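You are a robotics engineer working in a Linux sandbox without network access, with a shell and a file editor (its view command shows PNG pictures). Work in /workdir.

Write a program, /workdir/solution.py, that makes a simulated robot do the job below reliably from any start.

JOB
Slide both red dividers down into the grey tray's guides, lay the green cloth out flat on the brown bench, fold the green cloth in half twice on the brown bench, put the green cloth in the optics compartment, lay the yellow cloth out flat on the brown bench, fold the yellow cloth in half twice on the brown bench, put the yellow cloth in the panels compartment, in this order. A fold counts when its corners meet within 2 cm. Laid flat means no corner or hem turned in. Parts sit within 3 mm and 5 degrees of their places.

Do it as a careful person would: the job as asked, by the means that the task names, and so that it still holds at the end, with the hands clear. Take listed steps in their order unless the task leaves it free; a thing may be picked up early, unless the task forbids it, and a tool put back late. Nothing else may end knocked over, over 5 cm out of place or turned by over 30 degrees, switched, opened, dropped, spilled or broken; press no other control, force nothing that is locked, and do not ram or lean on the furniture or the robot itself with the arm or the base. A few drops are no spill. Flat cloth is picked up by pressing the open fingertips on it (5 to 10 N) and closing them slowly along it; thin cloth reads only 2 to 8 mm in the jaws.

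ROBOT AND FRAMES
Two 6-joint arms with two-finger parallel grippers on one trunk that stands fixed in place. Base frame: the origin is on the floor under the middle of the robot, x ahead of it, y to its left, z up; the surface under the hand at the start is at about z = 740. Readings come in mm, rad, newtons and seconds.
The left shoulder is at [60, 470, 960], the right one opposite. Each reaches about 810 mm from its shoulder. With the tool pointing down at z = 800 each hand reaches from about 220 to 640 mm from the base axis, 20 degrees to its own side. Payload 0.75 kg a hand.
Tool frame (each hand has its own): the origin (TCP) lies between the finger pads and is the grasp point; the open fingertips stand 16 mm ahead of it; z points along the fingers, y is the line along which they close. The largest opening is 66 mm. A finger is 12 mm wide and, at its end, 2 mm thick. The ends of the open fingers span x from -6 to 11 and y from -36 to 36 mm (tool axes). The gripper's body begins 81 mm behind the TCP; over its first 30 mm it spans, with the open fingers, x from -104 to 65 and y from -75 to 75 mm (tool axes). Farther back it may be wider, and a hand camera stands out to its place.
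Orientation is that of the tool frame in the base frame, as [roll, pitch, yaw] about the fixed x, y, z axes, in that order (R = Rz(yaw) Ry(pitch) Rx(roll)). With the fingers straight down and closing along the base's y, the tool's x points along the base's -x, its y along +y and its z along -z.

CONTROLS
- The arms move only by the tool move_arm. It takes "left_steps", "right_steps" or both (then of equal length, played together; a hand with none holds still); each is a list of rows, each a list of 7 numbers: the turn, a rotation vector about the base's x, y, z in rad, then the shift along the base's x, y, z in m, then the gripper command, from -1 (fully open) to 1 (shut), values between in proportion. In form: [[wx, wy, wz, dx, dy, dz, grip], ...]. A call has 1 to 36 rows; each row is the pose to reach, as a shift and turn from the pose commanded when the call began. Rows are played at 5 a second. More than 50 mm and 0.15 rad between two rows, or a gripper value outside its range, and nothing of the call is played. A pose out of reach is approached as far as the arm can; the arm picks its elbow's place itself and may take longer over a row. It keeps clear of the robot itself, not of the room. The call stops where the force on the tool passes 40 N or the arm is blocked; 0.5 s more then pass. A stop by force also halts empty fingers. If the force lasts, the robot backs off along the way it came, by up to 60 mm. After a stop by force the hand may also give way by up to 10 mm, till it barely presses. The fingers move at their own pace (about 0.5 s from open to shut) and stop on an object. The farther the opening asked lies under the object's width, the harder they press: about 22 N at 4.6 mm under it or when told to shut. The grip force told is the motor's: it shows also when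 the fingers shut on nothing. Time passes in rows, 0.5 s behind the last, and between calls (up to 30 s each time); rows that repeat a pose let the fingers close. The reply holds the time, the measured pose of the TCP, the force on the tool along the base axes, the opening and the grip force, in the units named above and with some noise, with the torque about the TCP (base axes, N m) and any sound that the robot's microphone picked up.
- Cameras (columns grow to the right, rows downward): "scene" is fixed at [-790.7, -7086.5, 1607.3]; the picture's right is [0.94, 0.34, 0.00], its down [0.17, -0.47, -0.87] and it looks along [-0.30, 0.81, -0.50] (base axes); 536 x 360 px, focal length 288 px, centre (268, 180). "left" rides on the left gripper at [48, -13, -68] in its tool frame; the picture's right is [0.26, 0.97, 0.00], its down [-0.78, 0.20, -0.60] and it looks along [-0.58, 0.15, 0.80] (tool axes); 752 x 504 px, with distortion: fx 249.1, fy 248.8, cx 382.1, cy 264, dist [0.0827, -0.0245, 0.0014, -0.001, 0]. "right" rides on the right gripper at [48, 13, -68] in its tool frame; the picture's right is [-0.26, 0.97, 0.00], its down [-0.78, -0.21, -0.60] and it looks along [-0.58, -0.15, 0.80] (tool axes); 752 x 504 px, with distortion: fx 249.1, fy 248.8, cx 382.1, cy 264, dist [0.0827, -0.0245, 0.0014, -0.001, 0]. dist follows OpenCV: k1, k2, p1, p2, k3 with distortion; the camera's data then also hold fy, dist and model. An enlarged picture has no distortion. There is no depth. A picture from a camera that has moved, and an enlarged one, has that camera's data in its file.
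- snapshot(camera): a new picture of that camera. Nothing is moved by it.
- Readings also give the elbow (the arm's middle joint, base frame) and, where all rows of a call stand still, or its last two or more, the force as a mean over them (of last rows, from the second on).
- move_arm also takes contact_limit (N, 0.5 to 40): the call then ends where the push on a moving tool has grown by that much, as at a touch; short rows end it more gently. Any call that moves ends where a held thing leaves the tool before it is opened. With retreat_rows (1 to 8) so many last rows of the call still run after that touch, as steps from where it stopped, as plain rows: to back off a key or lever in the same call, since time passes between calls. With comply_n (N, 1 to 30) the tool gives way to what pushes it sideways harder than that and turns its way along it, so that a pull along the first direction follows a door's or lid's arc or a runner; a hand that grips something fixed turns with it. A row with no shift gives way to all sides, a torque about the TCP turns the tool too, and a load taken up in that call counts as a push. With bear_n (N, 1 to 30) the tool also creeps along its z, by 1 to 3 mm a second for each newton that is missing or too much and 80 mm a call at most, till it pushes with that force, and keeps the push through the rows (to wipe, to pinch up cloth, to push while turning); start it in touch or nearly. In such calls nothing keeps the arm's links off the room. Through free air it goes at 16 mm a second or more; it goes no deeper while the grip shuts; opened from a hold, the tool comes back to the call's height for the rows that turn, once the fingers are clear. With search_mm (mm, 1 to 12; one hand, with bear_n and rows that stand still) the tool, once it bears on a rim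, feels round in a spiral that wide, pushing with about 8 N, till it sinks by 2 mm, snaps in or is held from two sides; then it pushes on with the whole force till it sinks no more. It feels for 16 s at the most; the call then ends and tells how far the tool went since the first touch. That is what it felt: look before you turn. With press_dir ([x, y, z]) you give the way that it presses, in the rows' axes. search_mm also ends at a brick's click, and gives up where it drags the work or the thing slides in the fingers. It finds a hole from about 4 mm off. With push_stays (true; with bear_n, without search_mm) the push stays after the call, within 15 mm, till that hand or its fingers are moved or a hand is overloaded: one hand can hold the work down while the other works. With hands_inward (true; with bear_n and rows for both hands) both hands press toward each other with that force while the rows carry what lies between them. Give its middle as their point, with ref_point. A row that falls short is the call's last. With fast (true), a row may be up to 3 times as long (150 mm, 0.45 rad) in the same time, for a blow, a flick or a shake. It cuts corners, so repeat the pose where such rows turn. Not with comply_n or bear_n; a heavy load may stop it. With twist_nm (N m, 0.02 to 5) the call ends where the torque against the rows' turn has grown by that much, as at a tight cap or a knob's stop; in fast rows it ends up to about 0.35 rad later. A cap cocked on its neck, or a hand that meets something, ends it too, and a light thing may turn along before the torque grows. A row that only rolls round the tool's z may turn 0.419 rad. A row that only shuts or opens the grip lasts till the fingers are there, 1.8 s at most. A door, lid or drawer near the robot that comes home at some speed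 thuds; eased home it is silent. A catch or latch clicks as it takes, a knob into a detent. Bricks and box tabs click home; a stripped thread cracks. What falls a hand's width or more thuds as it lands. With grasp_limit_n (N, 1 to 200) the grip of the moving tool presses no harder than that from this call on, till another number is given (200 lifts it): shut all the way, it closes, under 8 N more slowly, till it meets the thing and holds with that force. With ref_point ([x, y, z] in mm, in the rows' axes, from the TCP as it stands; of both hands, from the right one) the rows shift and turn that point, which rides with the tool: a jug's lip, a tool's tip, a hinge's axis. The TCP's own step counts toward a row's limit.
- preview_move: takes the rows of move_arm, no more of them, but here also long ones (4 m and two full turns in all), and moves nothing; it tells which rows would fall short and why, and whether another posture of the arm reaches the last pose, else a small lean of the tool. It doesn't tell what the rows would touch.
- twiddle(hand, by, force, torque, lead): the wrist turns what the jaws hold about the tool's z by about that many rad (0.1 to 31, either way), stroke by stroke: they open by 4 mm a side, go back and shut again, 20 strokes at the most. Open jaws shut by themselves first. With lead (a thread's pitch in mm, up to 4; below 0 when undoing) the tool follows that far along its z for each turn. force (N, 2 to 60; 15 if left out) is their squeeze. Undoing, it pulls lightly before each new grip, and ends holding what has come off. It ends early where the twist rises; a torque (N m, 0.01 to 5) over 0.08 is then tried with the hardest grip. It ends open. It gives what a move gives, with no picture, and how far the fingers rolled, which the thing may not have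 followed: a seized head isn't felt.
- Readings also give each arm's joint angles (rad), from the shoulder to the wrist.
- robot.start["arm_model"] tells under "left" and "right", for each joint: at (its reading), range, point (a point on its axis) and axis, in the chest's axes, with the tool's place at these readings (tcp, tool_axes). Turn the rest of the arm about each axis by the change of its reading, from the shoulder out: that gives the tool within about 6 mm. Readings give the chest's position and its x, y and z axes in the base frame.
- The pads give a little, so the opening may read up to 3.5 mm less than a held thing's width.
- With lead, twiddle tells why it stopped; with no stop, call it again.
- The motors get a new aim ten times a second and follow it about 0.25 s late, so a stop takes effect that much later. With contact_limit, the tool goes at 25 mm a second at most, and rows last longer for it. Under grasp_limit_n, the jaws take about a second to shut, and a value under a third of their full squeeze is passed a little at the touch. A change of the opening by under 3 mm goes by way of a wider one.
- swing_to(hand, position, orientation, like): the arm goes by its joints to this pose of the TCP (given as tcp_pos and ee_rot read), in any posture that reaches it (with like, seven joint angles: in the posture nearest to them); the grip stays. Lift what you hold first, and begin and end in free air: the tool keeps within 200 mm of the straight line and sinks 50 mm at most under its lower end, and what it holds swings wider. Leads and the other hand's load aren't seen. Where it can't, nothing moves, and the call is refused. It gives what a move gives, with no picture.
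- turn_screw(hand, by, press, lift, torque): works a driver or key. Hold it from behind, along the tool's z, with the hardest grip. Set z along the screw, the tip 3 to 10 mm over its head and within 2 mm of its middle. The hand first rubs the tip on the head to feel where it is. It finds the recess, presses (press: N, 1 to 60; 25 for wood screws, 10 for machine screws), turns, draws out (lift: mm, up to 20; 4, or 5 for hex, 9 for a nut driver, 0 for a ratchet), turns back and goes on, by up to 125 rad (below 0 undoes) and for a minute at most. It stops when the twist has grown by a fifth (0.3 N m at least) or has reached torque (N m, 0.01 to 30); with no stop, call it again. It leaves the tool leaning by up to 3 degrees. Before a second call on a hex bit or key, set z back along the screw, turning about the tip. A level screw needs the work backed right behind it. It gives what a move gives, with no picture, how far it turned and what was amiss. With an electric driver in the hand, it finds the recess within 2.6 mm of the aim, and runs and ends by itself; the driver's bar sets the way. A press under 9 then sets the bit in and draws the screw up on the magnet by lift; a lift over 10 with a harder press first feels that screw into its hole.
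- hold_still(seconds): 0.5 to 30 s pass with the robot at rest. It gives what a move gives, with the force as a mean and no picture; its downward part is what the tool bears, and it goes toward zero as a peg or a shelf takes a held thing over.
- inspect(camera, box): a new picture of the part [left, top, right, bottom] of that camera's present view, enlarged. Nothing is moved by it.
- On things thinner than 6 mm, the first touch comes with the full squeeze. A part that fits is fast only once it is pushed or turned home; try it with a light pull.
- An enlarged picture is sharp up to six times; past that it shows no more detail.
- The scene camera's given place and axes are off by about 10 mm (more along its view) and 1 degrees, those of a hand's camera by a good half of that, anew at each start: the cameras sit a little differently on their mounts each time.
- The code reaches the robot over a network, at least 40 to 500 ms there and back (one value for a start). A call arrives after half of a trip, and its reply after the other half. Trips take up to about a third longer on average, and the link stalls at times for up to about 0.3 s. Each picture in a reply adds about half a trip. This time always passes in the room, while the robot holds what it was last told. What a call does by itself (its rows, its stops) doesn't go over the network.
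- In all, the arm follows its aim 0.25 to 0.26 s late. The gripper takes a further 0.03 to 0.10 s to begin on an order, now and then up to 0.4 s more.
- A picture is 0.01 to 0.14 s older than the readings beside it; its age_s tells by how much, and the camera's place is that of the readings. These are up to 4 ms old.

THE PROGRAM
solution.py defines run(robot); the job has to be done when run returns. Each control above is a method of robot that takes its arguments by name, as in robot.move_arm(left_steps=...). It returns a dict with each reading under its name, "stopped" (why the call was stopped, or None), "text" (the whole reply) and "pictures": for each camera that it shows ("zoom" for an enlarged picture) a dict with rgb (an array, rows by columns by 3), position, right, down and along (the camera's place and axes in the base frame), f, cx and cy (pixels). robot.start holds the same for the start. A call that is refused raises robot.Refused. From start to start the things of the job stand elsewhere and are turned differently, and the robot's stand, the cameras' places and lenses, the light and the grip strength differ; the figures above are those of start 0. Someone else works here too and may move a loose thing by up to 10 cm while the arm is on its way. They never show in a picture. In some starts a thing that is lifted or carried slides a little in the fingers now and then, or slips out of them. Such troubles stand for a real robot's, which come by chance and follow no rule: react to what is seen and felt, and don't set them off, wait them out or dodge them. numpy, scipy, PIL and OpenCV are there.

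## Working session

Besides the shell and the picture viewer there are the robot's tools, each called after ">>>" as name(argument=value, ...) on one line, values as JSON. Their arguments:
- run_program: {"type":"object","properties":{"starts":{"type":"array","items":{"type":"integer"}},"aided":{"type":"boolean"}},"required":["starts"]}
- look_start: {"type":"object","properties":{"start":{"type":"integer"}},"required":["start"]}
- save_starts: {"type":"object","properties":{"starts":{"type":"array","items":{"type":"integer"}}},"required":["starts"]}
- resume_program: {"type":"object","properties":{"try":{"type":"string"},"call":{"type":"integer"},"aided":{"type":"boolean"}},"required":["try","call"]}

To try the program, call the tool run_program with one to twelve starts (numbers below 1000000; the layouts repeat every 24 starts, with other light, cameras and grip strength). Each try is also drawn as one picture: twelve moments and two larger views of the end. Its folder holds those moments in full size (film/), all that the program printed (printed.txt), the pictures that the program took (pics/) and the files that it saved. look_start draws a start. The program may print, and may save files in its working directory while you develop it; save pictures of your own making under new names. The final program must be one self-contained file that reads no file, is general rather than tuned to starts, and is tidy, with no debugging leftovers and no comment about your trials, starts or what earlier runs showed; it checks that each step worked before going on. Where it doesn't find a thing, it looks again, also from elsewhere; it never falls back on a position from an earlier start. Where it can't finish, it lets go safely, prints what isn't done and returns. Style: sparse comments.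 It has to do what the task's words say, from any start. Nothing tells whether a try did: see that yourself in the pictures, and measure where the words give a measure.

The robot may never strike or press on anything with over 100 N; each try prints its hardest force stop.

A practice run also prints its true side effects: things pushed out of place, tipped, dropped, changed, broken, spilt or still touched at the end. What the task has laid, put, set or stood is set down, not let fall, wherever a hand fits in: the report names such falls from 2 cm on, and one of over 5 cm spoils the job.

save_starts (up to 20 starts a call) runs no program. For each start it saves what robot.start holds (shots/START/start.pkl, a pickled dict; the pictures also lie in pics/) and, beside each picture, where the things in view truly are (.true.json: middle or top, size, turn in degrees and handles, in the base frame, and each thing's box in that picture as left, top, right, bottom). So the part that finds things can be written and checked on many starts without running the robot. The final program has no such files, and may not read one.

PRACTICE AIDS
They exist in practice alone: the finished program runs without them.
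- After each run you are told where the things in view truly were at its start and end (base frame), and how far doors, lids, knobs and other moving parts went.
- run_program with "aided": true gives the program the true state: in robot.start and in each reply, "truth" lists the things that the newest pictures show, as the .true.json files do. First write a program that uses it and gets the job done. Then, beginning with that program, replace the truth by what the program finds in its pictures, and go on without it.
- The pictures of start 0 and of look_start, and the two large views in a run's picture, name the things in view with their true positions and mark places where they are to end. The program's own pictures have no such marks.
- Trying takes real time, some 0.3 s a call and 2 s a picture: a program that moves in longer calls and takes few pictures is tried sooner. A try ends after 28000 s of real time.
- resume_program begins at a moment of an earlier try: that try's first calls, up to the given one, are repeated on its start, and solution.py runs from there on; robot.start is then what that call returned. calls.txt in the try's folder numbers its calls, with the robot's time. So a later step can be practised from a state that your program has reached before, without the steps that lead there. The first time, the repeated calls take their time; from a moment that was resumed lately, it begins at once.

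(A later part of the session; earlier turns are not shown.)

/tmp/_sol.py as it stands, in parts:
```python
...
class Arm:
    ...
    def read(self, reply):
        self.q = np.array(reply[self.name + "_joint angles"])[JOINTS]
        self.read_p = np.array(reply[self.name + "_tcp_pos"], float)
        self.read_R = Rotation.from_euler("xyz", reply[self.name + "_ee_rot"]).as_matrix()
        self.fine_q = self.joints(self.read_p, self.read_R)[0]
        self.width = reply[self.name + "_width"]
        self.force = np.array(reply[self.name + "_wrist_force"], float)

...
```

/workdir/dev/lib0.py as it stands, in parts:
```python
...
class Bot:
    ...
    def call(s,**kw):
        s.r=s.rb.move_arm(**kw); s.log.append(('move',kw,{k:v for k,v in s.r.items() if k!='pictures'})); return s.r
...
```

>>> run_program(starts=[0,2,3,4,7,11], aided=true)

```text
start 0: the program ran to its end; ended at 560 s after 283 calls; force stops 0; side effects: none; picture: runs/035_start0/film.png
truly, at the start (base frame, mm): divider middle [439.0, 32.0, 762.0], turned -54.0 degrees; divider middle [332.0, -16.0, 762.0], turned 86.0 degrees; green cloth middle [424.0, 390.0, 760.0], its own corners [[414.0, 370.0, 741.0], [377.0, 331.0, 744.0], [416.0, 279.0, 756.0], [491.0, 452.0, 741.0]], 30% lying open; brown bench top [635.0, 50.0, 740.0], turned -90.0 degrees; yellow cloth middle [626.0, 289.0, 758.0], its own corners [[574.0, 374.0, 743.0], [599.0, 297.0, 741.0], [616.0, 204.0, 741.0], [611.0, 346.0, 760.0]], 22% lying open; panels compartment top [639.0, -260.0, 744.0], turned -90.0 degrees; cloth tray middle [527.0, -260.0, 757.0], turned -90.0 degrees
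truly, at the end (base frame, mm): divider middle [507.0, -260.0, 766.0], turned -90.0 degrees; divider middle [549.0, -259.0, 766.0], turned 90.0 degrees; green cloth middle [344.0, 86.0, 745.0], its own corners [[287.0, -99.0, 743.0], [416.0, 77.0, 741.0], [318.0, 278.0, 755.0], [415.0, 80.0, 753.0]], 44% lying open; brown bench top [635.0, 50.0, 740.0], turned -90.0 degrees; optics compartment top [416.0, -260.0, 744.0], turned -90.0 degrees; yellow cloth middle [626.0, 289.0, 758.0], its own corners [[574.0, 374.0, 743.0], [599.0, 297.0, 741.0], [616.0, 204.0, 741.0], [611.0, 346.0, 760.0]], 22% lying open; panels compartment top [640.0, -260.0, 744.0], turned -90.0 degrees; cloth tray middle [528.0, -260.0, 757.0], turned -90.0 degrees
CRASH Failure("the green cloth doesn't lie flat")

start 2: the program ran to its end; ended at 401 s after 206 calls; force stops 0; side effects: none; picture: runs/035_start2/film.png
truly, at the start (base frame, mm): divider middle [332.0, 27.0, 762.0], turned -128.0 degrees; divider middle [565.0, 40.0, 762.0], turned 172.0 degrees; green cloth middle [329.0, 439.0, 757.0], its own corners [[324.0, 431.0, 740.0], [302.0, 369.0, 769.0], [338.0, 326.0, 742.0], [394.0, 522.0, 742.0]], 29% lying open; brown bench top [585.0, 100.0, 740.0], turned -90.0 degrees; optics compartment top [365.0, -210.0, 744.0], turned -90.0 degrees; yellow cloth middle [524.0, 314.0, 759.0], its own corners [[449.0, 371.0, 745.0], [516.0, 328.0, 740.0], [550.0, 214.0, 741.0], [478.0, 325.0, 759.0]], 24% lying open; panels compartment top [589.0, -210.0, 744.0], turned -90.0 degrees
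truly, at the end (base frame, mm): divider middle [498.0, -209.0, 766.0], turned -90.0 degrees; divider middle [456.0, -210.0, 766.0], turned 90.0 degrees; green cloth middle [404.0, 99.0, 747.0], its own corners [[398.0, 98.0, 741.0], [384.0, -75.0, 741.0], [427.0, 39.0, 741.0], [414.0, 249.0, 741.0]], 53% lying open; brown bench top [585.0, 100.0, 740.0], turned -90.0 degrees; optics compartment top [365.0, -210.0, 744.0], turned -90.0 degrees; yellow cloth middle [647.0, 383.0, 757.0], its own corners [[605.0, 392.0, 764.0], [638.0, 433.0, 742.0], [634.0, 358.0, 741.0], [622.0, 366.0, 741.0]], 17% lying open; panels compartment top [589.0, -210.0, 744.0], turned -90.0 degrees; cloth tray middle [477.0, -210.0, 757.0], turned -90.0 degrees
CRASH Failure("the green cloth doesn't lie flat")

start 3: the program ran to its end; ended at 567 s after 288 calls; force stops 0; side effects: none; picture: runs/035_start3/film.png
truly, at the start (base frame, mm): divider middle [328.0, -45.0, 762.0], turned 97.0 degrees; divider middle [509.0, -60.0, 762.0], turned -122.0 degrees; green cloth middle [331.0, 352.0, 758.0], its own corners [[328.0, 333.0, 740.0], [302.0, 270.0, 762.0], [346.0, 247.0, 746.0], [390.0, 421.0, 741.0]], 29% lying open; brown bench top [585.0, 0.0, 740.0], turned -90.0 degrees; optics compartment top [365.0, -310.0, 744.0], turned -90.0 degrees; yellow cloth middle [601.0, 262.0, 758.0], its own corners [[512.0, 333.0, 741.0], [565.0, 268.0, 741.0], [595.0, 176.0, 741.0], [687.0, 203.0, 745.0]], 23% lying open; panels compartment top [589.0, -310.0, 744.0], turned -90.0 degrees; cloth tray middle [477.0, -310.0, 757.0], turned -90.0 degrees
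truly, at the end (base frame, mm): divider middle [497.0, -310.0, 766.0], turned 90.0 degrees; divider middle [454.0, -310.0, 766.0], turned -90.0 degrees; green cloth middle [378.0, -20.0, 743.0], its own corners [[496.0, -160.0, 741.0], [304.0, -108.0, 744.0], [325.0, 109.0, 762.0], [502.0, 104.0, 749.0]], 82% lying open; brown bench top [585.0, 0.0, 740.0], turned -90.0 degrees; optics compartment top [364.0, -310.0, 744.0], turned -90.0 degrees; yellow cloth middle [655.0, 309.0, 755.0], its own corners [[622.0, 346.0, 771.0], [644.0, 346.0, 741.0], [640.0, 342.0, 741.0], [703.0, 249.0, 756.0]], 19% lying open; panels compartment top [588.0, -310.0, 744.0], turned -90.0 degrees; cloth tray middle [476.0, -310.0, 757.0], turned -90.0 degrees
CRASH Failure("the green cloth doesn't lie flat")

start 4: the program ran to its end; ended at 573 s after 286 calls; force stops 0; side effects: none; picture: runs/035_start4/film.png
truly, at the start (base frame, mm): divider middle [348.0, -4.0, 762.0], turned 78.0 degrees; divider middle [535.0, -49.0, 762.0], turned 160.0 degrees; green cloth middle [342.0, 351.0, 758.0], its own corners [[341.0, 342.0, 740.0], [301.0, 293.0, 761.0], [333.0, 328.0, 807.0], [436.0, 407.0, 741.0]], 26% lying open; brown bench top [585.0, 0.0, 740.0], turned -90.0 degrees; optics compartment top [365.0, -310.0, 744.0], turned -90.0 degrees; yellow cloth middle [586.0, 267.0, 756.0], its own corners [[526.0, 355.0, 746.0], [574.0, 286.0, 740.0], [597.0, 140.0, 741.0], [635.0, 279.0, 750.0]], 22% lying open; panels compartment top [589.0, -310.0, 744.0], turned -90.0 degrees; cloth tray middle [477.0, -310.0, 757.0], turned -90.0 degrees
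truly, at the end (base frame, mm): divider middle [498.0, -310.0, 766.0], turned 90.0 degrees; divider middle [456.0, -310.0, 766.0], turned 90.0 degrees; green cloth middle [317.0, 17.0, 746.0], its own corners [[286.0, 196.0, 757.0], [400.0, 18.0, 741.0], [275.0, -174.0, 742.0], [320.0, -1.0, 746.0]], 44% lying open; brown bench top [585.0, 0.0, 740.0], turned -90.0 degrees; optics compartment top [365.0, -310.0, 744.0], turned -90.0 degrees; yellow cloth middle [591.0, 338.0, 754.0], its own corners [[582.0, 351.0, 740.0], [589.0, 335.0, 741.0], [650.0, 283.0, 741.0], [620.0, 352.0, 748.0]], 20% lying open; cloth tray middle [477.0, -310.0, 757.0], turned -90.0 degrees
CRASH Failure("the green cloth doesn't lie flat")

start 7: the program ran to its end; ended at 518 s after 271 calls; force stops 0; side effects: none; picture: runs/035_start7/film.png
truly, at the start (base frame, mm): divider middle [621.0, -181.0, 762.0], turned 29.0 degrees; divider middle [371.0, -127.0, 762.0], turned -99.0 degrees; green cloth middle [310.0, 221.0, 757.0], its own corners [[352.0, 203.0, 741.0], [296.0, 141.0, 742.0], [313.0, 199.0, 781.0], [330.0, 326.0, 741.0]], 27% lying open; brown bench top [585.0, -100.0, 740.0], turned -90.0 degrees; optics compartment top [365.0, -410.0, 744.0], turned -90.0 degrees; yellow cloth middle [580.0, 140.0, 757.0], its own corners [[529.0, 210.0, 741.0], [558.0, 135.0, 741.0], [578.0, 41.0, 741.0], [516.0, 149.0, 741.0]], 22% lying open; panels compartment top [589.0, -410.0, 744.0], turned -90.0 degrees; cloth tray middle [477.0, -410.0, 757.0], turned -90.0 degrees
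truly, at the end (base frame, mm): divider middle [457.0, -411.0, 766.0], turned 90.0 degrees; divider middle [500.0, -411.0, 766.0], turned -90.0 degrees; green cloth middle [377.0, 53.0, 745.0], its own corners [[287.0, -106.0, 741.0], [330.0, 99.0, 768.0], [437.0, 221.0, 750.0], [534.0, -22.0, 741.0]], 79% lying open; brown bench top [585.0, -100.0, 740.0], turned -90.0 degrees; optics compartment top [366.0, -410.0, 744.0], turned -90.0 degrees; yellow cloth middle [661.0, 366.0, 755.0], its own corners [[592.0, 340.0, 741.0], [643.0, 353.0, 740.0], [703.0, 390.0, 741.0], [642.0, 328.0, 741.0]], 23% lying open; panels compartment top [590.0, -410.0, 744.0], turned -90.0 degrees; cloth tray middle [478.0, -410.0, 757.0], turned -90.0 degrees
CRASH Failure("the green cloth doesn't lie flat")

start 11: the program ran to its end; ended at 543 s after 276 calls; force stops 0; side effects: none; picture: runs/035_start11/film.png
truly, at the start (base frame, mm): divider middle [369.0, -267.0, 762.0], turned -118.0 degrees; divider middle [606.0, -326.0, 762.0], turned 129.0 degrees; green cloth middle [351.0, 70.0, 761.0], its own corners [[354.0, 56.0, 740.0], [320.0, -6.0, 748.0], [335.0, 46.0, 783.0], [411.0, 144.0, 741.0]], 28% lying open; brown bench top [585.0, -200.0, 740.0], turned -90.0 degrees; optics compartment top [365.0, -510.0, 744.0], turned -90.0 degrees; yellow cloth middle [540.0, 29.0, 761.0], its own corners [[493.0, 124.0, 741.0], [527.0, 43.0, 741.0], [550.0, -64.0, 741.0], [548.0, -40.0, 782.0]], 19% lying open; panels compartment top [589.0, -510.0, 744.0], turned -90.0 degrees; cloth tray middle [477.0, -510.0, 757.0], turned -90.0 degrees
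truly, at the end (base frame, mm): divider middle [498.0, -509.0, 766.0], turned -90.0 degrees; divider middle [456.0, -509.0, 766.0], turned 90.0 degrees; green cloth middle [377.0, 23.0, 745.0], its own corners [[310.0, -107.0, 765.0], [340.0, 111.0, 741.0], [428.0, 152.0, 741.0], [476.0, -99.0, 741.0]], 69% lying open; brown bench top [585.0, -200.0, 740.0], turned -90.0 degrees; yellow cloth middle [596.0, 241.0, 754.0], its own corners [[558.0, 301.0, 768.0], [658.0, 281.0, 748.0], [590.0, 300.0, 741.0], [632.0, 239.0, 741.0]], 23% lying open; cloth tray middle [477.0, -510.0, 757.0], turned -90.0 degrees
CRASH Failure("the green cloth doesn't lie flat")
```

```bash
cd /workdir; grep -h "FAIL\|STOP\|TEXT" runs/035_*/out.txt | sed 's/^\[[^]]*\] //' | cut -c1-120 | sort | uniq -c | sort -rn | head -20; python dev/sheets.py 13 150 035_start0:1: 035_start2:1: 035_start3:1: 035_start4:1: 035_start7:1: 035_start11:1: ; cat dev/sheets.py
```

```text
     10 FAIL the hands would meet < lay take go move
      8 FAIL the left hand doesn't hold the cloth < lay take check_hold
      4 STOP stopped in row 4 (left hand): the held thing left the tool; the commanded pose is now the measured one
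      3 FAIL the right hand doesn't hold the cloth < lay take check_hold
      2 TEXT left hand out of reach, approached as far as the arm can: row 1 (row 1: the arm would meet the robot's body; short 
      2 STOP stopped in row 7 (right hand): the held thing left the tool; the commanded pose is now the measured one
      2 STOP stopped in row 6 (left hand): the held thing left the tool; the commanded pose is now the measured one
      2 STOP stopped in row 5 (left hand): the held thing left the tool; the commanded pose is now the measured one
      2 STOP stopped in row 3 (right hand): the held thing left the tool; the commanded pose is now the measured one
      1 TEXT left hand out of reach, approached as far as the arm can: row 28 (row 28: the arm would meet the robot's body; shor
      1 STOP stopped in row 6 (right hand): the held thing left the tool; the commanded pose is now the measured one
      1 STOP stopped in row 21 (right hand): the held thing left the tool; the commanded pose is now the measured one
      1 FAIL the left hand doesn't hold the cloth < lift_by_tip take check_hold
import sys,glob,cv2,numpy as np,re
# sheets.py cols size run[:from:to] ...
cols,size=int(sys.argv[1]),int(sys.argv[2]); tiles=[]
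for a in sys.argv[3:]:
    r,*k=a.split(':'); fs=sorted(glob.glob(f'/workdir/runs/{r}/d_*sheet.jpg'))[slice(*[int(x) if x else None for x in k]) if k else slice(None)]
    log=open(f'/workdir/runs/{r}/out.txt').read().splitlines()
    for f in fs:
        n=int(re.search(r'd_(\d+)',f).group(1)); im=cv2.resize(cv2.imread(f),(size,size),interpolation=cv2.INTER_AREA)
        i=next((i for i,l in enumerate(log) if f' c{n} ' in l and 'look' in l),None); tag=''
        if i is not None:
            m=re.search(r'area (\S+)',log[i]); tag=m.group(1)[1:4] if m else ''
            for l in log[i+1:]:
                if '] look' in l: break
                if '] pair' in l: tag+=' '+'/'.join(x for x in re.findall(r'\], ([\d]+)[.\d]*\)',l))
                if '] hang' in l: tag+=' D'
                if 'FAIL' in l: tag+=' X'
        for c,w in (((0,0,0),3),((255,255,255),1)): cv2.putText(im,f'{n} {tag}',(2,12),0,0.42,c,w,cv2.LINE_AA)
        tiles.append(im)
    while len(tiles)%cols: tiles.append(np.zeros((size,size,3),np.uint8))
cv2.imwrite('/tmp/a.png',np.vstack([np.hstack(tiles[i:i+cols]) for i in range(0,len(tiles),cols)]))
```

View /tmp/a.png

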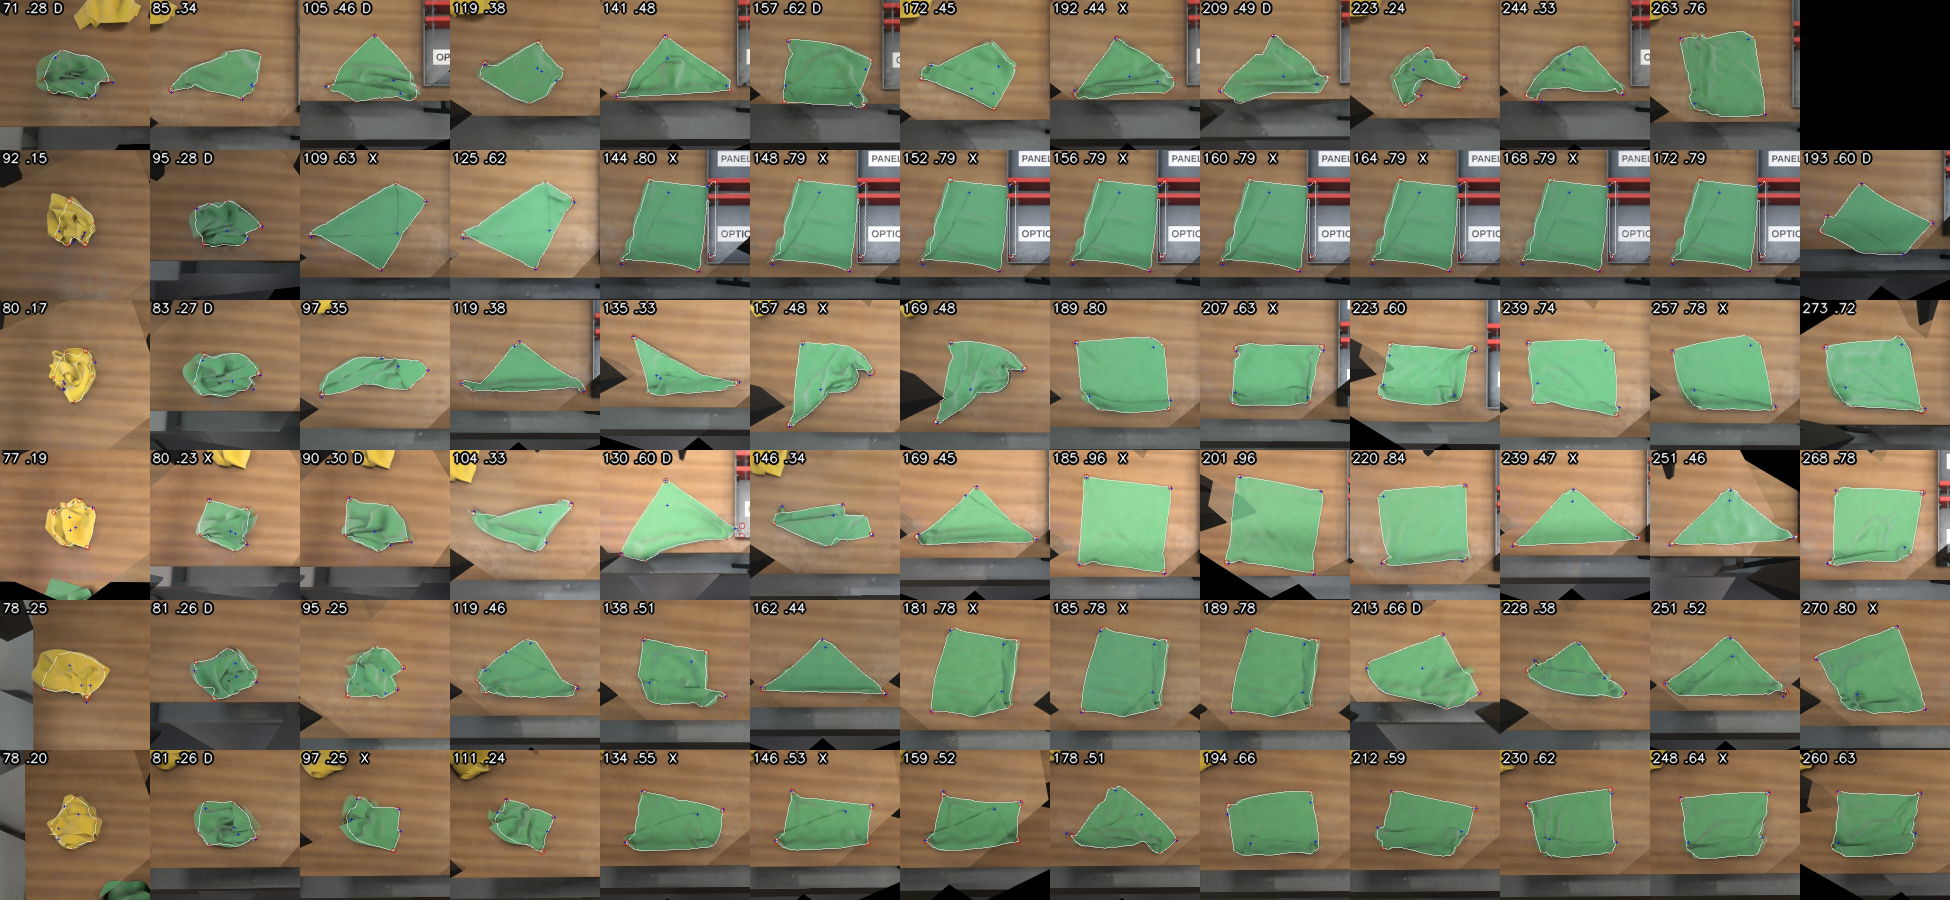

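```bash
cd /workdir; awk '/c169 /,0' runs/035_start4/out.txt | grep -v "truth\|shift" | cut -c1-230 | head -60
```

```text
[326s c169 r450] look green area 0.459 sure 1.00 sides [268. 406. 263.  34.] gaps [ 7.7 37.9 18.5  2.6] [[435, -7], [278, 210], [288, -196], [429, 26]]
[326s c169 r450] pair 0.75 [([411.0, -2.0], 42, 1.0), ([298.0, -164.0], 38, 0.8)]
[337s c173 r462] closed [([-2.6, -3.7, 2.8], 1.3), ([-5.2, 0.9, 0.8], 1.6)]
[339s c174 r468] took [('l', 1.3, -58, np.float64(0.15)), ('r', 1.6, 80, np.float64(0.0))]
[339s c175 r469] took l[412, 2, 10]w1.3 r[301, -165, 20]w1.6 [[311, 177, 11], [430, 40, 17], [301, -172, 43], [459, 1, 1]] 0.46 43.0
[343s c176 r483] lifted 1 [-33. -25. 114.] 200.54 1.3 1.6
[345s c178 r489] stretch 203.97 200.66 1.1 1.6
[352s c180 r519] laid l[308, 101, 7]w1.1 r[307, -102, 8]w1.6 [[535, 122, 11], [284, 131, 30], [303, -111, 30], [501, -133, 1]] 0.85 30.0
[359s c185 r528] look green area 0.964 sure 1.00 sides [251. 250. 256. 262.] gaps [3.3 1.7 0.5 4.6] [[537, 127], [287, 145], [251, -103], [506, -133]]
[359s c185 r529] pair 2.34 [([499.0, -106.0], 32.0, 1.0), ([528.0, 100.0], 32.0, 1.0)]
[372s c193 r541] closed [([2.4, 2.0, 3.5], 0.0), ([2.0, 2.2, 7.5], 0.8)]
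[373s c194 r543] took [('l', 0.0, -82, np.float64(0.31)), ('r', 0.8, 81, np.float64(0.16))]
[373s c194 r543] FAIL the left hand doesn't hold the cloth < lay take check_hold
[382s c201 r553] look green area 0.961 sure 1.00 sides [255. 253. 247. 266.] gaps [8.3 5.6 0.4 8.8] [[541, 119], [288, 146], [247, -103], [491, -142]]
[382s c201 r554] pair 4.49 [([525.0, 102.0], 38, 1.0), ([289.0, 139.0], 38, 0.8)]
[396s c207 r565] STOP stopped in row 6 (left hand): the held thing left the tool; the commanded pose is now the measured one
[397s c208 r569] closed [([-0.1, -0.7, 3.2], 1.6), ([14.1, -3.6, 5.2], 1.6)]
[399s c209 r571] took [('l', 1.6, 11, np.float64(0.3)), ('r', 1.6, 89, np.float64(0.6))]
[399s c210 r572] took l[521, 102, 11]w1.6 r[299, 134, 15]w1.6 [[535, 104, 19], [300, 140, 19], [243, -105, 2], [504, -124, 1]] 0.9 23.0
[404s c211 r582] lifted 1 [-98.  52. 138.] 224.1 1.6 1.6
[406s c213 r585] stretch 223.64 221.53 1.6 1.6
[413s c215 r601] laid l[307, 109, 9]w1.6 r[307, -111, 9]w1.6 [[315, 122, 14], [302, -106, 8], [535, -129, 1], [502, 119, 1]] 0.82 29.0
[421s c220 r608] look green area 0.840 sure 1.00 sides [230. 243. 221. 268.] gaps [15.8  5.4  5.7  2.5] [[519, 138], [292, 105], [315, -137], [536, -129]]
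[421s c220 r608] pair 0.31 [([522.0, -110.0], 38, 0.57), ([306.0, 102.0], 38, 0.8)]
[442s c224 r629] closed [([1.8, 0.1, 1.3], 3.4), ([0.2, 0.1, 3.2], 3.8)]
[443s c225 r632] took [('l', 1.9, -86, np.float64(0.0)), ('r', 1.9, 158, np.float64(0.3))]
[443s c226 r633] took l[306, 101, 18]w1.9 r[519, -111, 15]w1.9 [[304, 118, 18], [309, -119, 1], [539, -118, 12], [473, 96, 1]] 0.69 48.0
[448s c227 r641] lifted 1 [  45. -132.  113.] 300.71 1.8 1.8
[453s c232 r650] stretch 352.12 349.26 1.8 1.8
[460s c234 r665] laid l[310, 183, 11]w1.8 r[308, -172, 10]w1.8 [[321, 195, 15], [401, 7, 1], [318, -186, 0], [435, 4, 1]] 0.4 31.0
[467s c239 r673] look green area 0.472 sure 1.00 sides [227. 387. 251.  16.] gaps [0.9 9.9 7.7 7.7] [[423, 22], [265, 185], [284, -201], [424, 6]]
[467s c239 r673] pair 0.52 [([276.0, 164.0], 38, 0.64), ([396.0, 3.0], 42, 0.63)]
[481s c243 r690] closed [([-1.2, 1.1, 0.8], 4.8), ([-1.8, 2.2, 3.0], 0.0)]
[483s c244 r694] took [('l', 1.8, -72, np.float64(0.15)), ('r', 0.0, 14, np.float64(0.15))]
[483s c244 r694] FAIL the right hand doesn't hold the cloth < lay take check_hold
[492s c251 r705] look green area 0.464 sure 0.98 sides [221. 398. 285.   8.] gaps [ 0.8  9.6 17.6  4.5] [[424, 17], [268, 174], [285, -224], [422, 26]]
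[492s c251 r705] pair 0.82 [([399.0, -9.0], 42, 0.72), ([280.0, 153.0], 38, 0.64)]
[509s c256 r726] closed [([-2.0, 0.7, 0.9], 4.3), ([1.1, 2.2, 3.2], 1.8)]
[511s c257 r730] took [('l', 1.8, -70, np.float64(0.15)), ('r', 1.8, -2, np.float64(0.15))]
[511s c258 r731] took l[282, 152, 21]w1.8 r[397, -10, 14]w1.8 [[277, 167, 29], [406, -7, 1], [321, -194, 17], [434, -10, 25]] 0.44 39.0
[515s c259 r743] lifted 1 [  35. -106.  -38.] 199.28 1.8 1.8
[517s c261 r747] stretch 206.58 203.72 1.8 1.8
[524s c263 r763] laid l[305, 99, 9]w1.8 r[307, -103, 8]w1.8 [[307, 113, 18], [505, 89, 1], [498, -173, 7], [339, -119, 13]] 0.75 23.0
[532s c268 r772] look green area 0.787 sure 1.00 sides [230. 234. 209. 261.] gaps [ 9.8  2.  13.8  3.3] [[516, 87], [287, 98], [299, -136], [504, -174]]
[532s c268 r772] pair 0.31 [([492.0, -160.0], 38, 0.5), ([293.0, 93.0], 38, 0.51)]
[550s c274 r791] closed [([2.1, 1.9, 1.1], 5.2), ([1.3, 1.1, 1.6], 1.6)]
[552s c275 r794] took [('l', 2.2, -70, np.float64(0.0)), ('r', 1.6, -53, np.float64(0.0))]
[552s c276 r796] took l[293, 95, 19]w2.2 r[490, -161, 16]w1.6 [[287, 112, 19], [491, 81, 1], [499, -171, 28], [333, -112, 31]] 0.7 40.0
[556s c277 r808] lifted 1 [  38. -108.  -52.] 323.09 2.2 1.6
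[562s c282 r817] stretch 367.13 364.88 2.2 1.6
[568s c284 r834] laid l[310, 198, 12]w2.2 r[309, -172, 12]w1.6 [[315, 213, 13], [401, 18, 1], [313, -183, 25], [321, 0, 8]] 0.38 32.0
[572s c286 r840] CRASH Traceback (most recent call last):
  File "solution.py", line 2047, in run
    try: _run(robot)
         ~~~~^^^^^^^
  File "solution.py", line 2034, in run
    sheet=w.spread(); trace('RES flat',spread_of(w.colour))
  File "solution.py", line 1845, in spread
    raise Failure(f"the {self.colour} cloth doesn't lie flat")
<run_path>.Failure: the green cloth doesn't lie flat
```

```bash
cd /workdir; awk '/c178 /,0' runs/035_start11/out.txt | grep -v "truth\|shift\|closed" | cut -c1-200 | head -42
```

```text
[330s c178 r503] look green area 0.512 sure 1.00 sides [233. 265.  89. 254.] gaps [16.3 16.   8.9 14. ] [[490, 18], [303, 158], [266, -105], [323, -173]]
[330s c178 r503] pair 0.59 [([438.0, 17.0], 42, 0.65), ([317.0, -146.0], 38, 0.58)]
[348s c183 r529] took [('l', 2.0, -40, np.float64(0.3)), ('r', 1.6, 82, np.float64(0.0))]
[348s c184 r530] took l[431, 19, 12]w2.0 r[318, -149, 20]w1.6 [[314, -165, 32], [452, 1, 5], [356, 169, 14], [389, -62, 21]] 0.44 42.0
[352s c185 r540] lifted 1 [-34.  -7. 116.] 202.76 2.0 1.6
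[354s c187 r543] stretch 202.92 200.36 2.0 1.6
[361s c189 r557] laid l[306, 102, 7]w2.0 r[307, -101, 9]w1.6 [[314, -117, 20], [327, 105, 1], [408, 171, 1], [439, -79, 1]] 0.63 28.0
[368s c194 r566] look green area 0.664 sure 1.00 sides [166. 258. 194. 255.] gaps [11.8 10.  11.7 11.1] [[443, 173], [278, 149], [289, -108], [481, -79]]
[368s c194 r566] pair 0.86 [([440.0, -54.0], 42, 0.32), ([406.0, 141.0], 42, 0.4)]
[387s c201 r599] took [('l', 2.0, -132, np.float64(0.0)), ('r', 1.6, -25, np.float64(0.15))]
[387s c202 r600] took l[403, 140, 17]w2.0 r[439, -53, 17]w1.6 [[356, -100, 28], [326, 96, 1], [416, 181, 7], [441, -82, 2]] 0.55 35.0
[391s c203 r608] lifted 1 [  10. -138.  -36.] 195.64 2.0 1.6
[393s c205 r612] stretch 196.82 193.81 2.0 1.6
[400s c207 r628] laid l[309, 100, 11]w2.0 r[307, -96, 9]w1.6 [[422, -167, 4], [473, 85, 1], [348, 136, 1], [348, -119, 1]] 0.59 24.0
[407s c212 r636] look green area 0.591 sure 1.00 sides [169. 222. 171. 265.] gaps [ 4.1 14.5  5.5 14.9] [[474, 78], [312, 126], [274, -92], [420, -181]]
[407s c212 r636] pair 0.24 [([433.0, 58.0], 42, 0.5), ([403.0, -133.0], 42, 0.5)]
[426s c219 r666] took [('l', 2.0, -6, np.float64(0.0)), ('r', 2.0, 117, np.float64(0.0))]
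[426s c220 r667] took l[428, 55, 18]w2.0 r[402, -131, 16]w2.0 [[424, -158, 28], [465, 54, 1], [380, 124, 1], [363, -123, 2]] 0.5 33.0
[430s c221 r677] lifted 1 [ -8.   1. 126.] 188.35 2.0 2.0
[432s c223 r681] stretch 187.55 185.94 2.0 2.0
[439s c225 r696] laid l[311, 96, 10]w2.0 r[310, -92, 12]w2.0 [[325, -119, 31], [352, 95, 9], [462, 152, 1], [484, -101, 1]] 0.64 34.0
[446s c230 r704] look green area 0.628 sure 1.00 sides [176. 220. 196. 245.] gaps [ 4.7 15.9  8.4  1.5] [[457, 150], [286, 110], [301, -109], [496, -92]]
[446s c230 r704] pair 1.32 [([463.0, -70.0], 42, 1.0), ([437.0, 119.0], 42, 0.5)]
[467s c237 r733] took [('l', 2.3, 73, np.float64(0.0)), ('r', 2.0, -20, np.float64(0.15))]
[467s c238 r734] took l[437, 113, 22]w2.3 r[457, -64, 17]w2.0 [[349, -113, 23], [352, 93, 4], [455, 133, 26], [471, -96, 1]] 0.51 46.0
[471s c239 r743] lifted 1 [  6.  52. -26.] 178.3 2.3 1.6
[473s c241 r746] stretch 181.92 180.27 2.3 1.6
[480s c243 r762] laid l[309, 92, 13]w2.3 r[308, -90, 13]w2.0 [[482, -128, 4], [467, 137, 1], [329, 106, 23], [336, -107, 22]] 0.64 35.0
[488s c248 r771] look green area 0.649 sure 1.00 sides [187. 212. 194. 265.] gaps [ 2.9 23.5  6.2  6. ] [[465, 135], [279, 113], [294, -98], [485, -128]]
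[488s c248 r771] pair 0.59 [([439.0, 105.0], 42, 0.49), ([450.0, -96.0], 42, 0.87)]
[502s c253 r788] took [('l', 0.0, -125, np.float64(0.0)), ('r', 2.0, -35, np.float64(0.0))]
[502s c253 r788] FAIL the left hand doesn't hold the cloth < lay take check_hold
[512s c260 r797] look green area 0.634 sure 1.00 sides [199. 236. 173. 234.] gaps [ 2.5 24.7  5.5  1.6] [[479, 115], [281, 141], [298, -94], [469, -119]]
[512s c260 r798] pair 0.87 [([448.0, 96.0], 42, 0.88), ([466.0, -110.0], 38, 0.5)]
[524s c266 r809] STOP stopped in row 6 (right hand): the held thing left the tool; the commanded pose is now the measured one
[528s c268 r816] took [('l', 2.0, 28, np.float64(0.0)), ('r', 1.6, -41, np.float64(0.0))]
[528s c269 r817] took l[446, 97, 17]w2.0 r[465, -111, 14]w1.6 [[471, -116, 17], [466, 126, 2], [332, 128, 8], [358, -103, 11]] 0.57 32.0
[531s c270 r825] lifted 1 [  5.  23. -47.] 208.77 2.0 1.6
[533s c272 r828] stretch 210.12 208.39 2.0 1.6
[540s c274 r843] laid l[308, 105, 8]w2.0 r[307, -105, 9]w1.6 [[312, -110, 13], [331, 137, 7], [431, 154, 1], [478, -98, 1]] 0.68 23.0
[543s c276 r848] CRASH Traceback (most recent call last):
  File "solution.py", line 2047, in run
```

```bash
cd /workdir; cat > dev/grips.py <<'EOF'
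import sys,glob,re,numpy as np
rows=[]
for run in sys.argv[1:]:
  for f in sorted(glob.glob(f'/workdir/runs/{run}_*/out.txt')):
    L=open(f).read().replace('np.float64','').splitlines(); pair=None
    for i,l in enumerate(L):
        if '] pair' in l: pair=eval(l[l.index('[(['):])
        if '] look' in l: pair=None
        if '] closed' in l:
            c=eval(l.split('closed ')[1]); t=next(eval(x.split('took ')[1]) for x in L[i:] if 'took [(' in x)
            if pair: 
                pr=sorted(pair,key=lambda g:-g[0][1])
            for k,(cc,tt) in enumerate(zip(c,t)):
                g=pr[k] if pair and len(c)==2 else ([0,0],0)
                rows.append((tt[1]>0.5,f.split('/')[-2][4:]+' '+l.split()[1],tt[0],g[0],g[1],cc[0],cc[1],tt[1],tt[2],tt[3]))
print(len(rows),sum(not r[0] for r in rows))
for r in rows:
    if not r[0] or r[4]==32: print(*r)
ok=np.array([r[5][2] for r in rows if r[0]]); print('ok z',np.percentile(ok,[5,25,50,75,95]))
for a in 'lr': print(a,sum(r[2]==a for r in rows),sum(r[2]==a and not r[0] for r in rows))
EOF
python dev/grips.py 035 | cut -c1-130
```

```text
116 12
False start0 c198 l [432.0, 38.0] 42 [3.1, -2.3, 3.8] 0.0 0.0 11 0.15
False start11 c103 l [438.0, 130.0] 42 [2.5, 0.0, 2.2] 0.0 0.0 24 0.0
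False start11 c138 r [382.0, -135.0] 42 [0.1, 1.6, 1.6] 0.0 0.0 124 0.0
False start11 c151 r [395.0, -133.0] 42 [0.5, 1.5, 2.0] 0.0 0.0 127 0.0
False start11 c252 l [439.0, 105.0] 42 [2.7, -1.7, 1.5] 0.0 0.0 -125 0.0
False start2 c114 l [308.0, 108.0] 42 [-0.2, -0.2, 2.3] 0.0 0.0 10 0.0
False start3 c161 l [470.0, 161.0] 42 [-0.2, -1.8, 1.7] 0.0 0.0 29 0.0
False start3 c214 l [432.0, 51.0] 42 [0.0, -1.0, 2.0] 0.0 0.0 65 0.0
True start3 c247 l [341.0, 119.0] 32.0 [-4.7, -1.2, 2.1] 1.8 1.8 -97 0.06
True start3 c247 r [312.0, -86.0] 32.0 [-9.6, 4.9, 2.5] 1.6 1.6 82 0.31
False start3 c264 l [484.0, -37.0] 38 [-1.0, -1.7, 6.0] 4.0 0.0 139 0.6
False start4 c84 l [0, 0] 0 [-0.3, 0.3, 1.4] 0.0 0.0 25 0.0
False start4 c193 l [528.0, 100.0] 32.0 [2.4, 2.0, 3.5] 0.0 0.0 -82 0.31
True start4 c193 r [499.0, -106.0] 32.0 [2.0, 2.2, 7.5] 0.8 0.8 81 0.16
False start4 c243 r [396.0, 3.0] 42 [-1.8, 2.2, 3.0] 0.0 0.0 14 0.15
ok z [0.515 1.575 2.3   3.5   5.185]
l 67 9
r 49 3
```

```bash
cd /workdir; cat dev/rec.py | head -30; cat > dev/grips2.py <<'EOF'
import sys,glob,re,pickle,numpy as np
def load(f):
    out=[]
    with open(f,'rb') as h:
        while True:
            try: out.append(pickle.load(h))
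            except EOFError: return out
for run in sys.argv[1:]:
  for d in sorted(glob.glob(f'/workdir/runs/{run}_*/')):
    R=load(d+'rec.pkl'); n=0; rep={}; call={}
    for r in R:
        if r[0]=='reply': n+=1; rep[n]=r[1]
        elif r[0]=='view': n+=1
        elif r[0]=='call': call[n+1]=r[1]
    L=open(d+'out.txt').read().replace('np.float64','').splitlines(); pair=None
    for i,l in enumerate(L):
        if '] pair' in l: pair=eval(l[l.index('[(['):])
        if '] look' in l: pair=None
        if '] closed' in l and pair:
            k=int(l.split()[1][1:]); c=eval(l.split('closed ')[1]); t=next(eval(x.split('took ')[1]) for x in L[i:] if 'took [(' in x)
            pr=sorted(pair,key=lambda g:-g[0][1])
            k0=k
            while 'left the tool' in (rep.get(k0-1,{}).get('stopped') or ''): k0-=1
            for j,(cc,tt) in enumerate(zip(c,t)):
                nm={'l':'left','r':'right'}[tt[0]]; g=pr[j]
                if g[1]==38 and tt[1]>0.5: continue
                ks=[x for x in (k0-2,k0-1,k) if x in rep]
                print('ok  ' if tt[1]>0.5 else 'MISS',d.split('/')[-2][9:],k,tt[0],g[0],g[1],'z',cc[0][2],'Fz',[round(rep[x][nm+'_wrist_force'][2],1) for x in ks],'dz',[round(rep[x][nm+'_tcp_pos'][2]-rep[k][nm+'_tcp_pos'][2],1) for x in ks[:-1]],tt[2],tt[3])
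EOF
python dev/grips2.py 035 | sort | cut -c1-130
```

```text
import pickle, glob, os, numpy as np, cv2
def load(d):
    f=open(f'/workdir/runs/{d}/rec.pkl','rb'); R=[]
    while True:
        try: R.append(pickle.load(f))
        except EOFError: break
    return R
def start(n): return pickle.load(open(f'/workdir/shots/{n%24}/start.pkl','rb'))
def views(d,G):
    """recorded views as View objects; G = globals of sol"""
    st=int(d.split('start')[1]); S=start(st)
    V=[r for r in load(d) if r[0]=='view']
    P=[p for p in sorted(glob.glob(f'/workdir/runs/{d}/pics/*.png'),key=lambda p:int(os.path.basename(p).split('_')[0])) if int(os.path.basename(p).split('_')[0])>0 and 'scene' not in os.path.basename(p)]
    if len(P)!=len(V): print('pics',len(P),'views',len(V))
    out=[]
    for r,p in zip(V,P[-len(V):] if len(P)>len(V) else P):
        v=G['View'].__new__(G['View']); a=G['Arm'](r[3],S); a.mount=r[4]['mount']; a.q=r[4]['q']
        v.known_masks=None; v.arm=a; v.file=p; v.id=r[1]; v.tag=r[2]; v.truth=r[5]
        for k,x in r[4].items(): setattr(v,k,x)
        v.rgb=cv2.imread(p)[...,::-1].copy(); out.append(v)
    return out
def tile(ims,cols,w=None,out='/tmp/a.png'):
    if w: ims=[cv2.resize(i,(w,int(w*i.shape[0]/i.shape[1])),interpolation=cv2.INTER_AREA) for i in ims]
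    H=max(i.shape[0] for i in ims); W=max(i.shape[1] for i in ims)
    ims=[np.pad(i,((0,H-i.shape[0]),(0,W-i.shape[1]),(0,0))) for i in ims]
    while len(ims)%cols: ims.append(np.zeros_like(ims[0]))
    cv2.imwrite(out,np.vstack([np.hstack(ims[i:i+cols]) for i in range(0,len(ims),cols)]))
MISS 0 198 l [432.0, 38.0] 42 z 3.8 Fz [0.5, 9.8, 9.0] dz [5.2, 0.0] 11 0.15
MISS 11 103 l [438.0, 130.0] 42 z 2.2 Fz [-0.9, 7.9, 5.2] dz [7.3, 2.6] 24 0.0
MISS 11 138 r [382.0, -135.0] 42 z 1.6 Fz [1.5, 8.8, 9.4] dz [9.6, 0.1] 124 0.0
MISS 11 151 r [395.0, -133.0] 42 z 2.0 Fz [1.2, 15.4, 6.6] dz [10.4, -0.1] 127 0.0
MISS 11 252 l [439.0, 105.0] 42 z 1.5 Fz [1.7, 10.3, 9.6] dz [8.9, 0.1] -125 0.0
MISS 2 114 l [308.0, 108.0] 42 z 2.3 Fz [0.7, 10.2, 3.5] dz [10.5, -0.1] 10 0.0
MISS 3 161 l [470.0, 161.0] 42 z 1.7 Fz [1.4, 11.4, 9.8] dz [8.7, -0.1] 29 0.0
MISS 3 214 l [432.0, 51.0] 42 z 2.0 Fz [1.2, 12.1, 9.6] dz [10.6, -0.3] 65 0.0
MISS 3 264 l [484.0, -37.0] 38 z 6.0 Fz [1.1, 10.9, 6.4] dz [5.2, -0.4] 139 0.6
MISS 4 193 l [528.0, 100.0] 32.0 z 3.5 Fz [-2.4, 5.2, 4.5] dz [2.7, -0.5] -82 0.31
MISS 4 243 r [396.0, 3.0] 42 z 3.0 Fz [0.7, 9.1, 8.5] dz [8.8, 0.0] 14 0.15
ok   0 123 r [411.0, 45.0] 42 z 4.8 Fz [0.5, 12.1, 9.4] dz [8.2, 0.2] 76 0.45
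ok   0 145 l [438.0, 42.0] 42 z 3.7 Fz [1.4, 9.6, 9.4] dz [8.2, 0.1] 8 0.15
ok   0 177 l [430.0, 198.0] 42 z 3.7 Fz [1.7, 13.2, 6.4] dz [8.5, 0.0] -54 0.0
ok   0 177 r [429.0, -15.0] 42 z 3.5 Fz [0.4, 10.8, 5.6] dz [8.9, -0.3] 76 0.15
ok   0 227 l [360.0, 116.0] 42 z 4.1 Fz [1.2, 13.1, 9.6] dz [7.8, -0.7] -16 0.0
ok   0 227 r [401.0, -15.0] 42 z 4.5 Fz [1.5, 9.4, 8.8] dz [6.2, -0.4] -78 0.3
ok   0 250 l [411.0, -11.0] 42 z 5.7 Fz [1.2, 10.7, 5.6] dz [5.4, -0.4] -54 0.3
ok   0 90 r [477.0, -23.0] 42 z 4.0 Fz [1.7, 10.5, 11.0] dz [7.2, 0.0] 63 0.3
ok   11 103 r [345.0, 59.0] 42 z 6.0 Fz [0.0, 10.1, 9.9] dz [4.7, -0.2] 27 0.6
ok   11 118 l [436.0, 125.0] 42 z 2.3 Fz [0.9, 9.0, 2.2] dz [9.4, 0.6] 2 0.0
ok   11 118 r [348.0, 55.0] 42 z 6.3 Fz [-0.2, 8.4, 4.2] dz [4.4, -0.7] 25 0.6
ok   11 138 l [426.0, 51.0] 42 z 1.5 Fz [0.6, 10.3, 9.5] dz [10.6, 0.2] 29 0.0
ok   11 164 l [424.0, 53.0] 42 z 1.6 Fz [-0.6, 12.4, 11.8] dz [8.3, 0.1] 26 0.0
ok   11 182 l [438.0, 17.0] 42 z 3.7 Fz [1.2, 10.0, 10.6] dz [6.3, -0.3] -40 0.3
ok   11 200 l [406.0, 141.0] 42 z 1.9 Fz [0.4, 10.6, 8.1] dz [10.9, 0.0] -132 0.0
ok   11 200 r [440.0, -54.0] 42 z 3.0 Fz [-1.5, 10.4, 7.2] dz [7.6, -0.2] -25 0.15
ok   11 218 l [433.0, 58.0] 42 z 1.4 Fz [0.4, 7.2, 8.0] dz [9.6, 0.3] -6 0.0
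ok   11 218 r [403.0, -133.0] 42 z 2.0 Fz [-0.3, 11.1, 11.4] dz [9.3, -0.1] 117 0.0
ok   11 236 l [437.0, 119.0] 42 z 1.8 Fz [-1.6, 2.6, 4.7] dz [9.3, 0.2] 73 0.0
ok   11 236 r [463.0, -70.0] 42 z 4.7 Fz [-0.4, 10.4, 11.4] dz [5.7, -1.9] -20 0.15
ok   11 252 r [450.0, -96.0] 42 z 2.0 Fz [0.7, 11.3, 12.1] dz [11.9, 0.0] -35 0.0
ok   11 267 l [448.0, 96.0] 42 z 1.9 Fz [-1.5, 5.1, 9.2] dz [8.9, -0.2] 28 0.0
ok   2 114 r [469.0, 4.0] 42 z 4.7 Fz [0.4, 11.6, 4.6] dz [8.6, 0.1] 73 0.45
ok   2 132 r [311.0, 89.0] 42 z 4.3 Fz [-0.1, 14.6, 6.3] dz [6.9, 0.0] 52 0.3
ok   3 103 l [359.0, 282.0] 42 z 2.3 Fz [-0.5, 17.3, 13.2] dz [8.7, -0.3] -50 0.0
ok   3 103 r [408.0, 32.0] 42 z 3.3 Fz [-1.1, 6.6, 9.0] dz [4.8, -0.3] 76 0.3
ok   3 123 l [402.0, -3.0] 42 z 2.7 Fz [1.4, 10.6, 11.1] dz [10.0, -0.1] -55 0.15
ok   3 175 l [478.0, 161.0] 42 z 1.9 Fz [-1.5, 8.2, 6.2] dz [8.9, -0.4] 47 0.0
ok   3 214 r [431.0, -141.0] 42 z 1.7 Fz [0.3, 9.7, 5.5] dz [7.4, 0.0] 123 0.0
ok   3 227 l [434.0, 52.0] 42 z 1.9 Fz [1.3, 9.6, 11.6] dz [8.5, -0.2] -152 0.0
ok   3 247 l [341.0, 119.0] 32.0 z 2.1 Fz [-0.9, 11.0, 9.1] dz [9.2, -0.2] -97 0.06
ok   3 247 r [312.0, -86.0] 32.0 z 2.5 Fz [-0.2, 8.3, 9.2] dz [9.6, 0.4] 82 0.31
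ok   4 110 r [453.0, 34.0] 42 z 4.2 Fz [1.6, 12.9, 10.9] dz [8.4, 0.0] 61 0.45
ok   4 152 l [405.0, 284.0] 42 z 1.8 Fz [1.8, 9.5, 11.7] dz [10.3, 0.2] -65 0.0
ok   4 152 r [373.0, 60.0] 42 z 3.5 Fz [-0.9, 9.8, 10.9] dz [7.9, 0.2] 65 0.3
ok   4 173 l [411.0, -2.0] 42 z 2.8 Fz [1.5, 9.8, 9.9] dz [7.9, -0.1] -58 0.15
ok   4 193 r [499.0, -106.0] 32.0 z 7.5 Fz [0.2, 10.9, 10.4] dz [3.3, -5.3] 81 0.16
ok   4 256 r [399.0, -9.0] 42 z 3.2 Fz [0.3, 10.0, 6.6] dz [8.2, -0.2] -2 0.15
ok   7 100 l [384.0, 122.0] 42 z 1.6 Fz [1.3, 12.3, 8.7] dz [11.4, 0.0] -4 0.0
ok   7 100 r [445.0, 23.0] 42 z 5.1 Fz [1.3, 8.9, 6.1] dz [5.8, 0.0] -93 0.45
ok   7 124 l [422.0, 7.0] 42 z 1.2 Fz [0.8, 10.0, 10.0] dz [11.2, 0.2] -36 0.15
ok   7 143 l [443.0, 104.0] 42 z 0.8 Fz [-0.9, 6.5, 10.7] dz [9.7, 0.1] 34 0.0
ok   7 168 r [395.0, -4.0] 42 z 3.7 Fz [0.1, 14.0, 12.7] dz [8.4, -0.1] 8 0.15
ok   7 234 l [403.0, 262.0] 42 z 1.4 Fz [0.9, 12.5, 13.1] dz [10.1, 0.5] -101 0.0
ok   7 234 r [348.0, 43.0] 42 z 2.7 Fz [0.4, 8.9, 11.4] dz [9.1, 0.1] 81 0.3
ok   7 257 l [415.0, -7.0] 42 z 2.3 Fz [-0.6, 7.4, 4.0] dz [6.6, 0.0] -32 0.3
```

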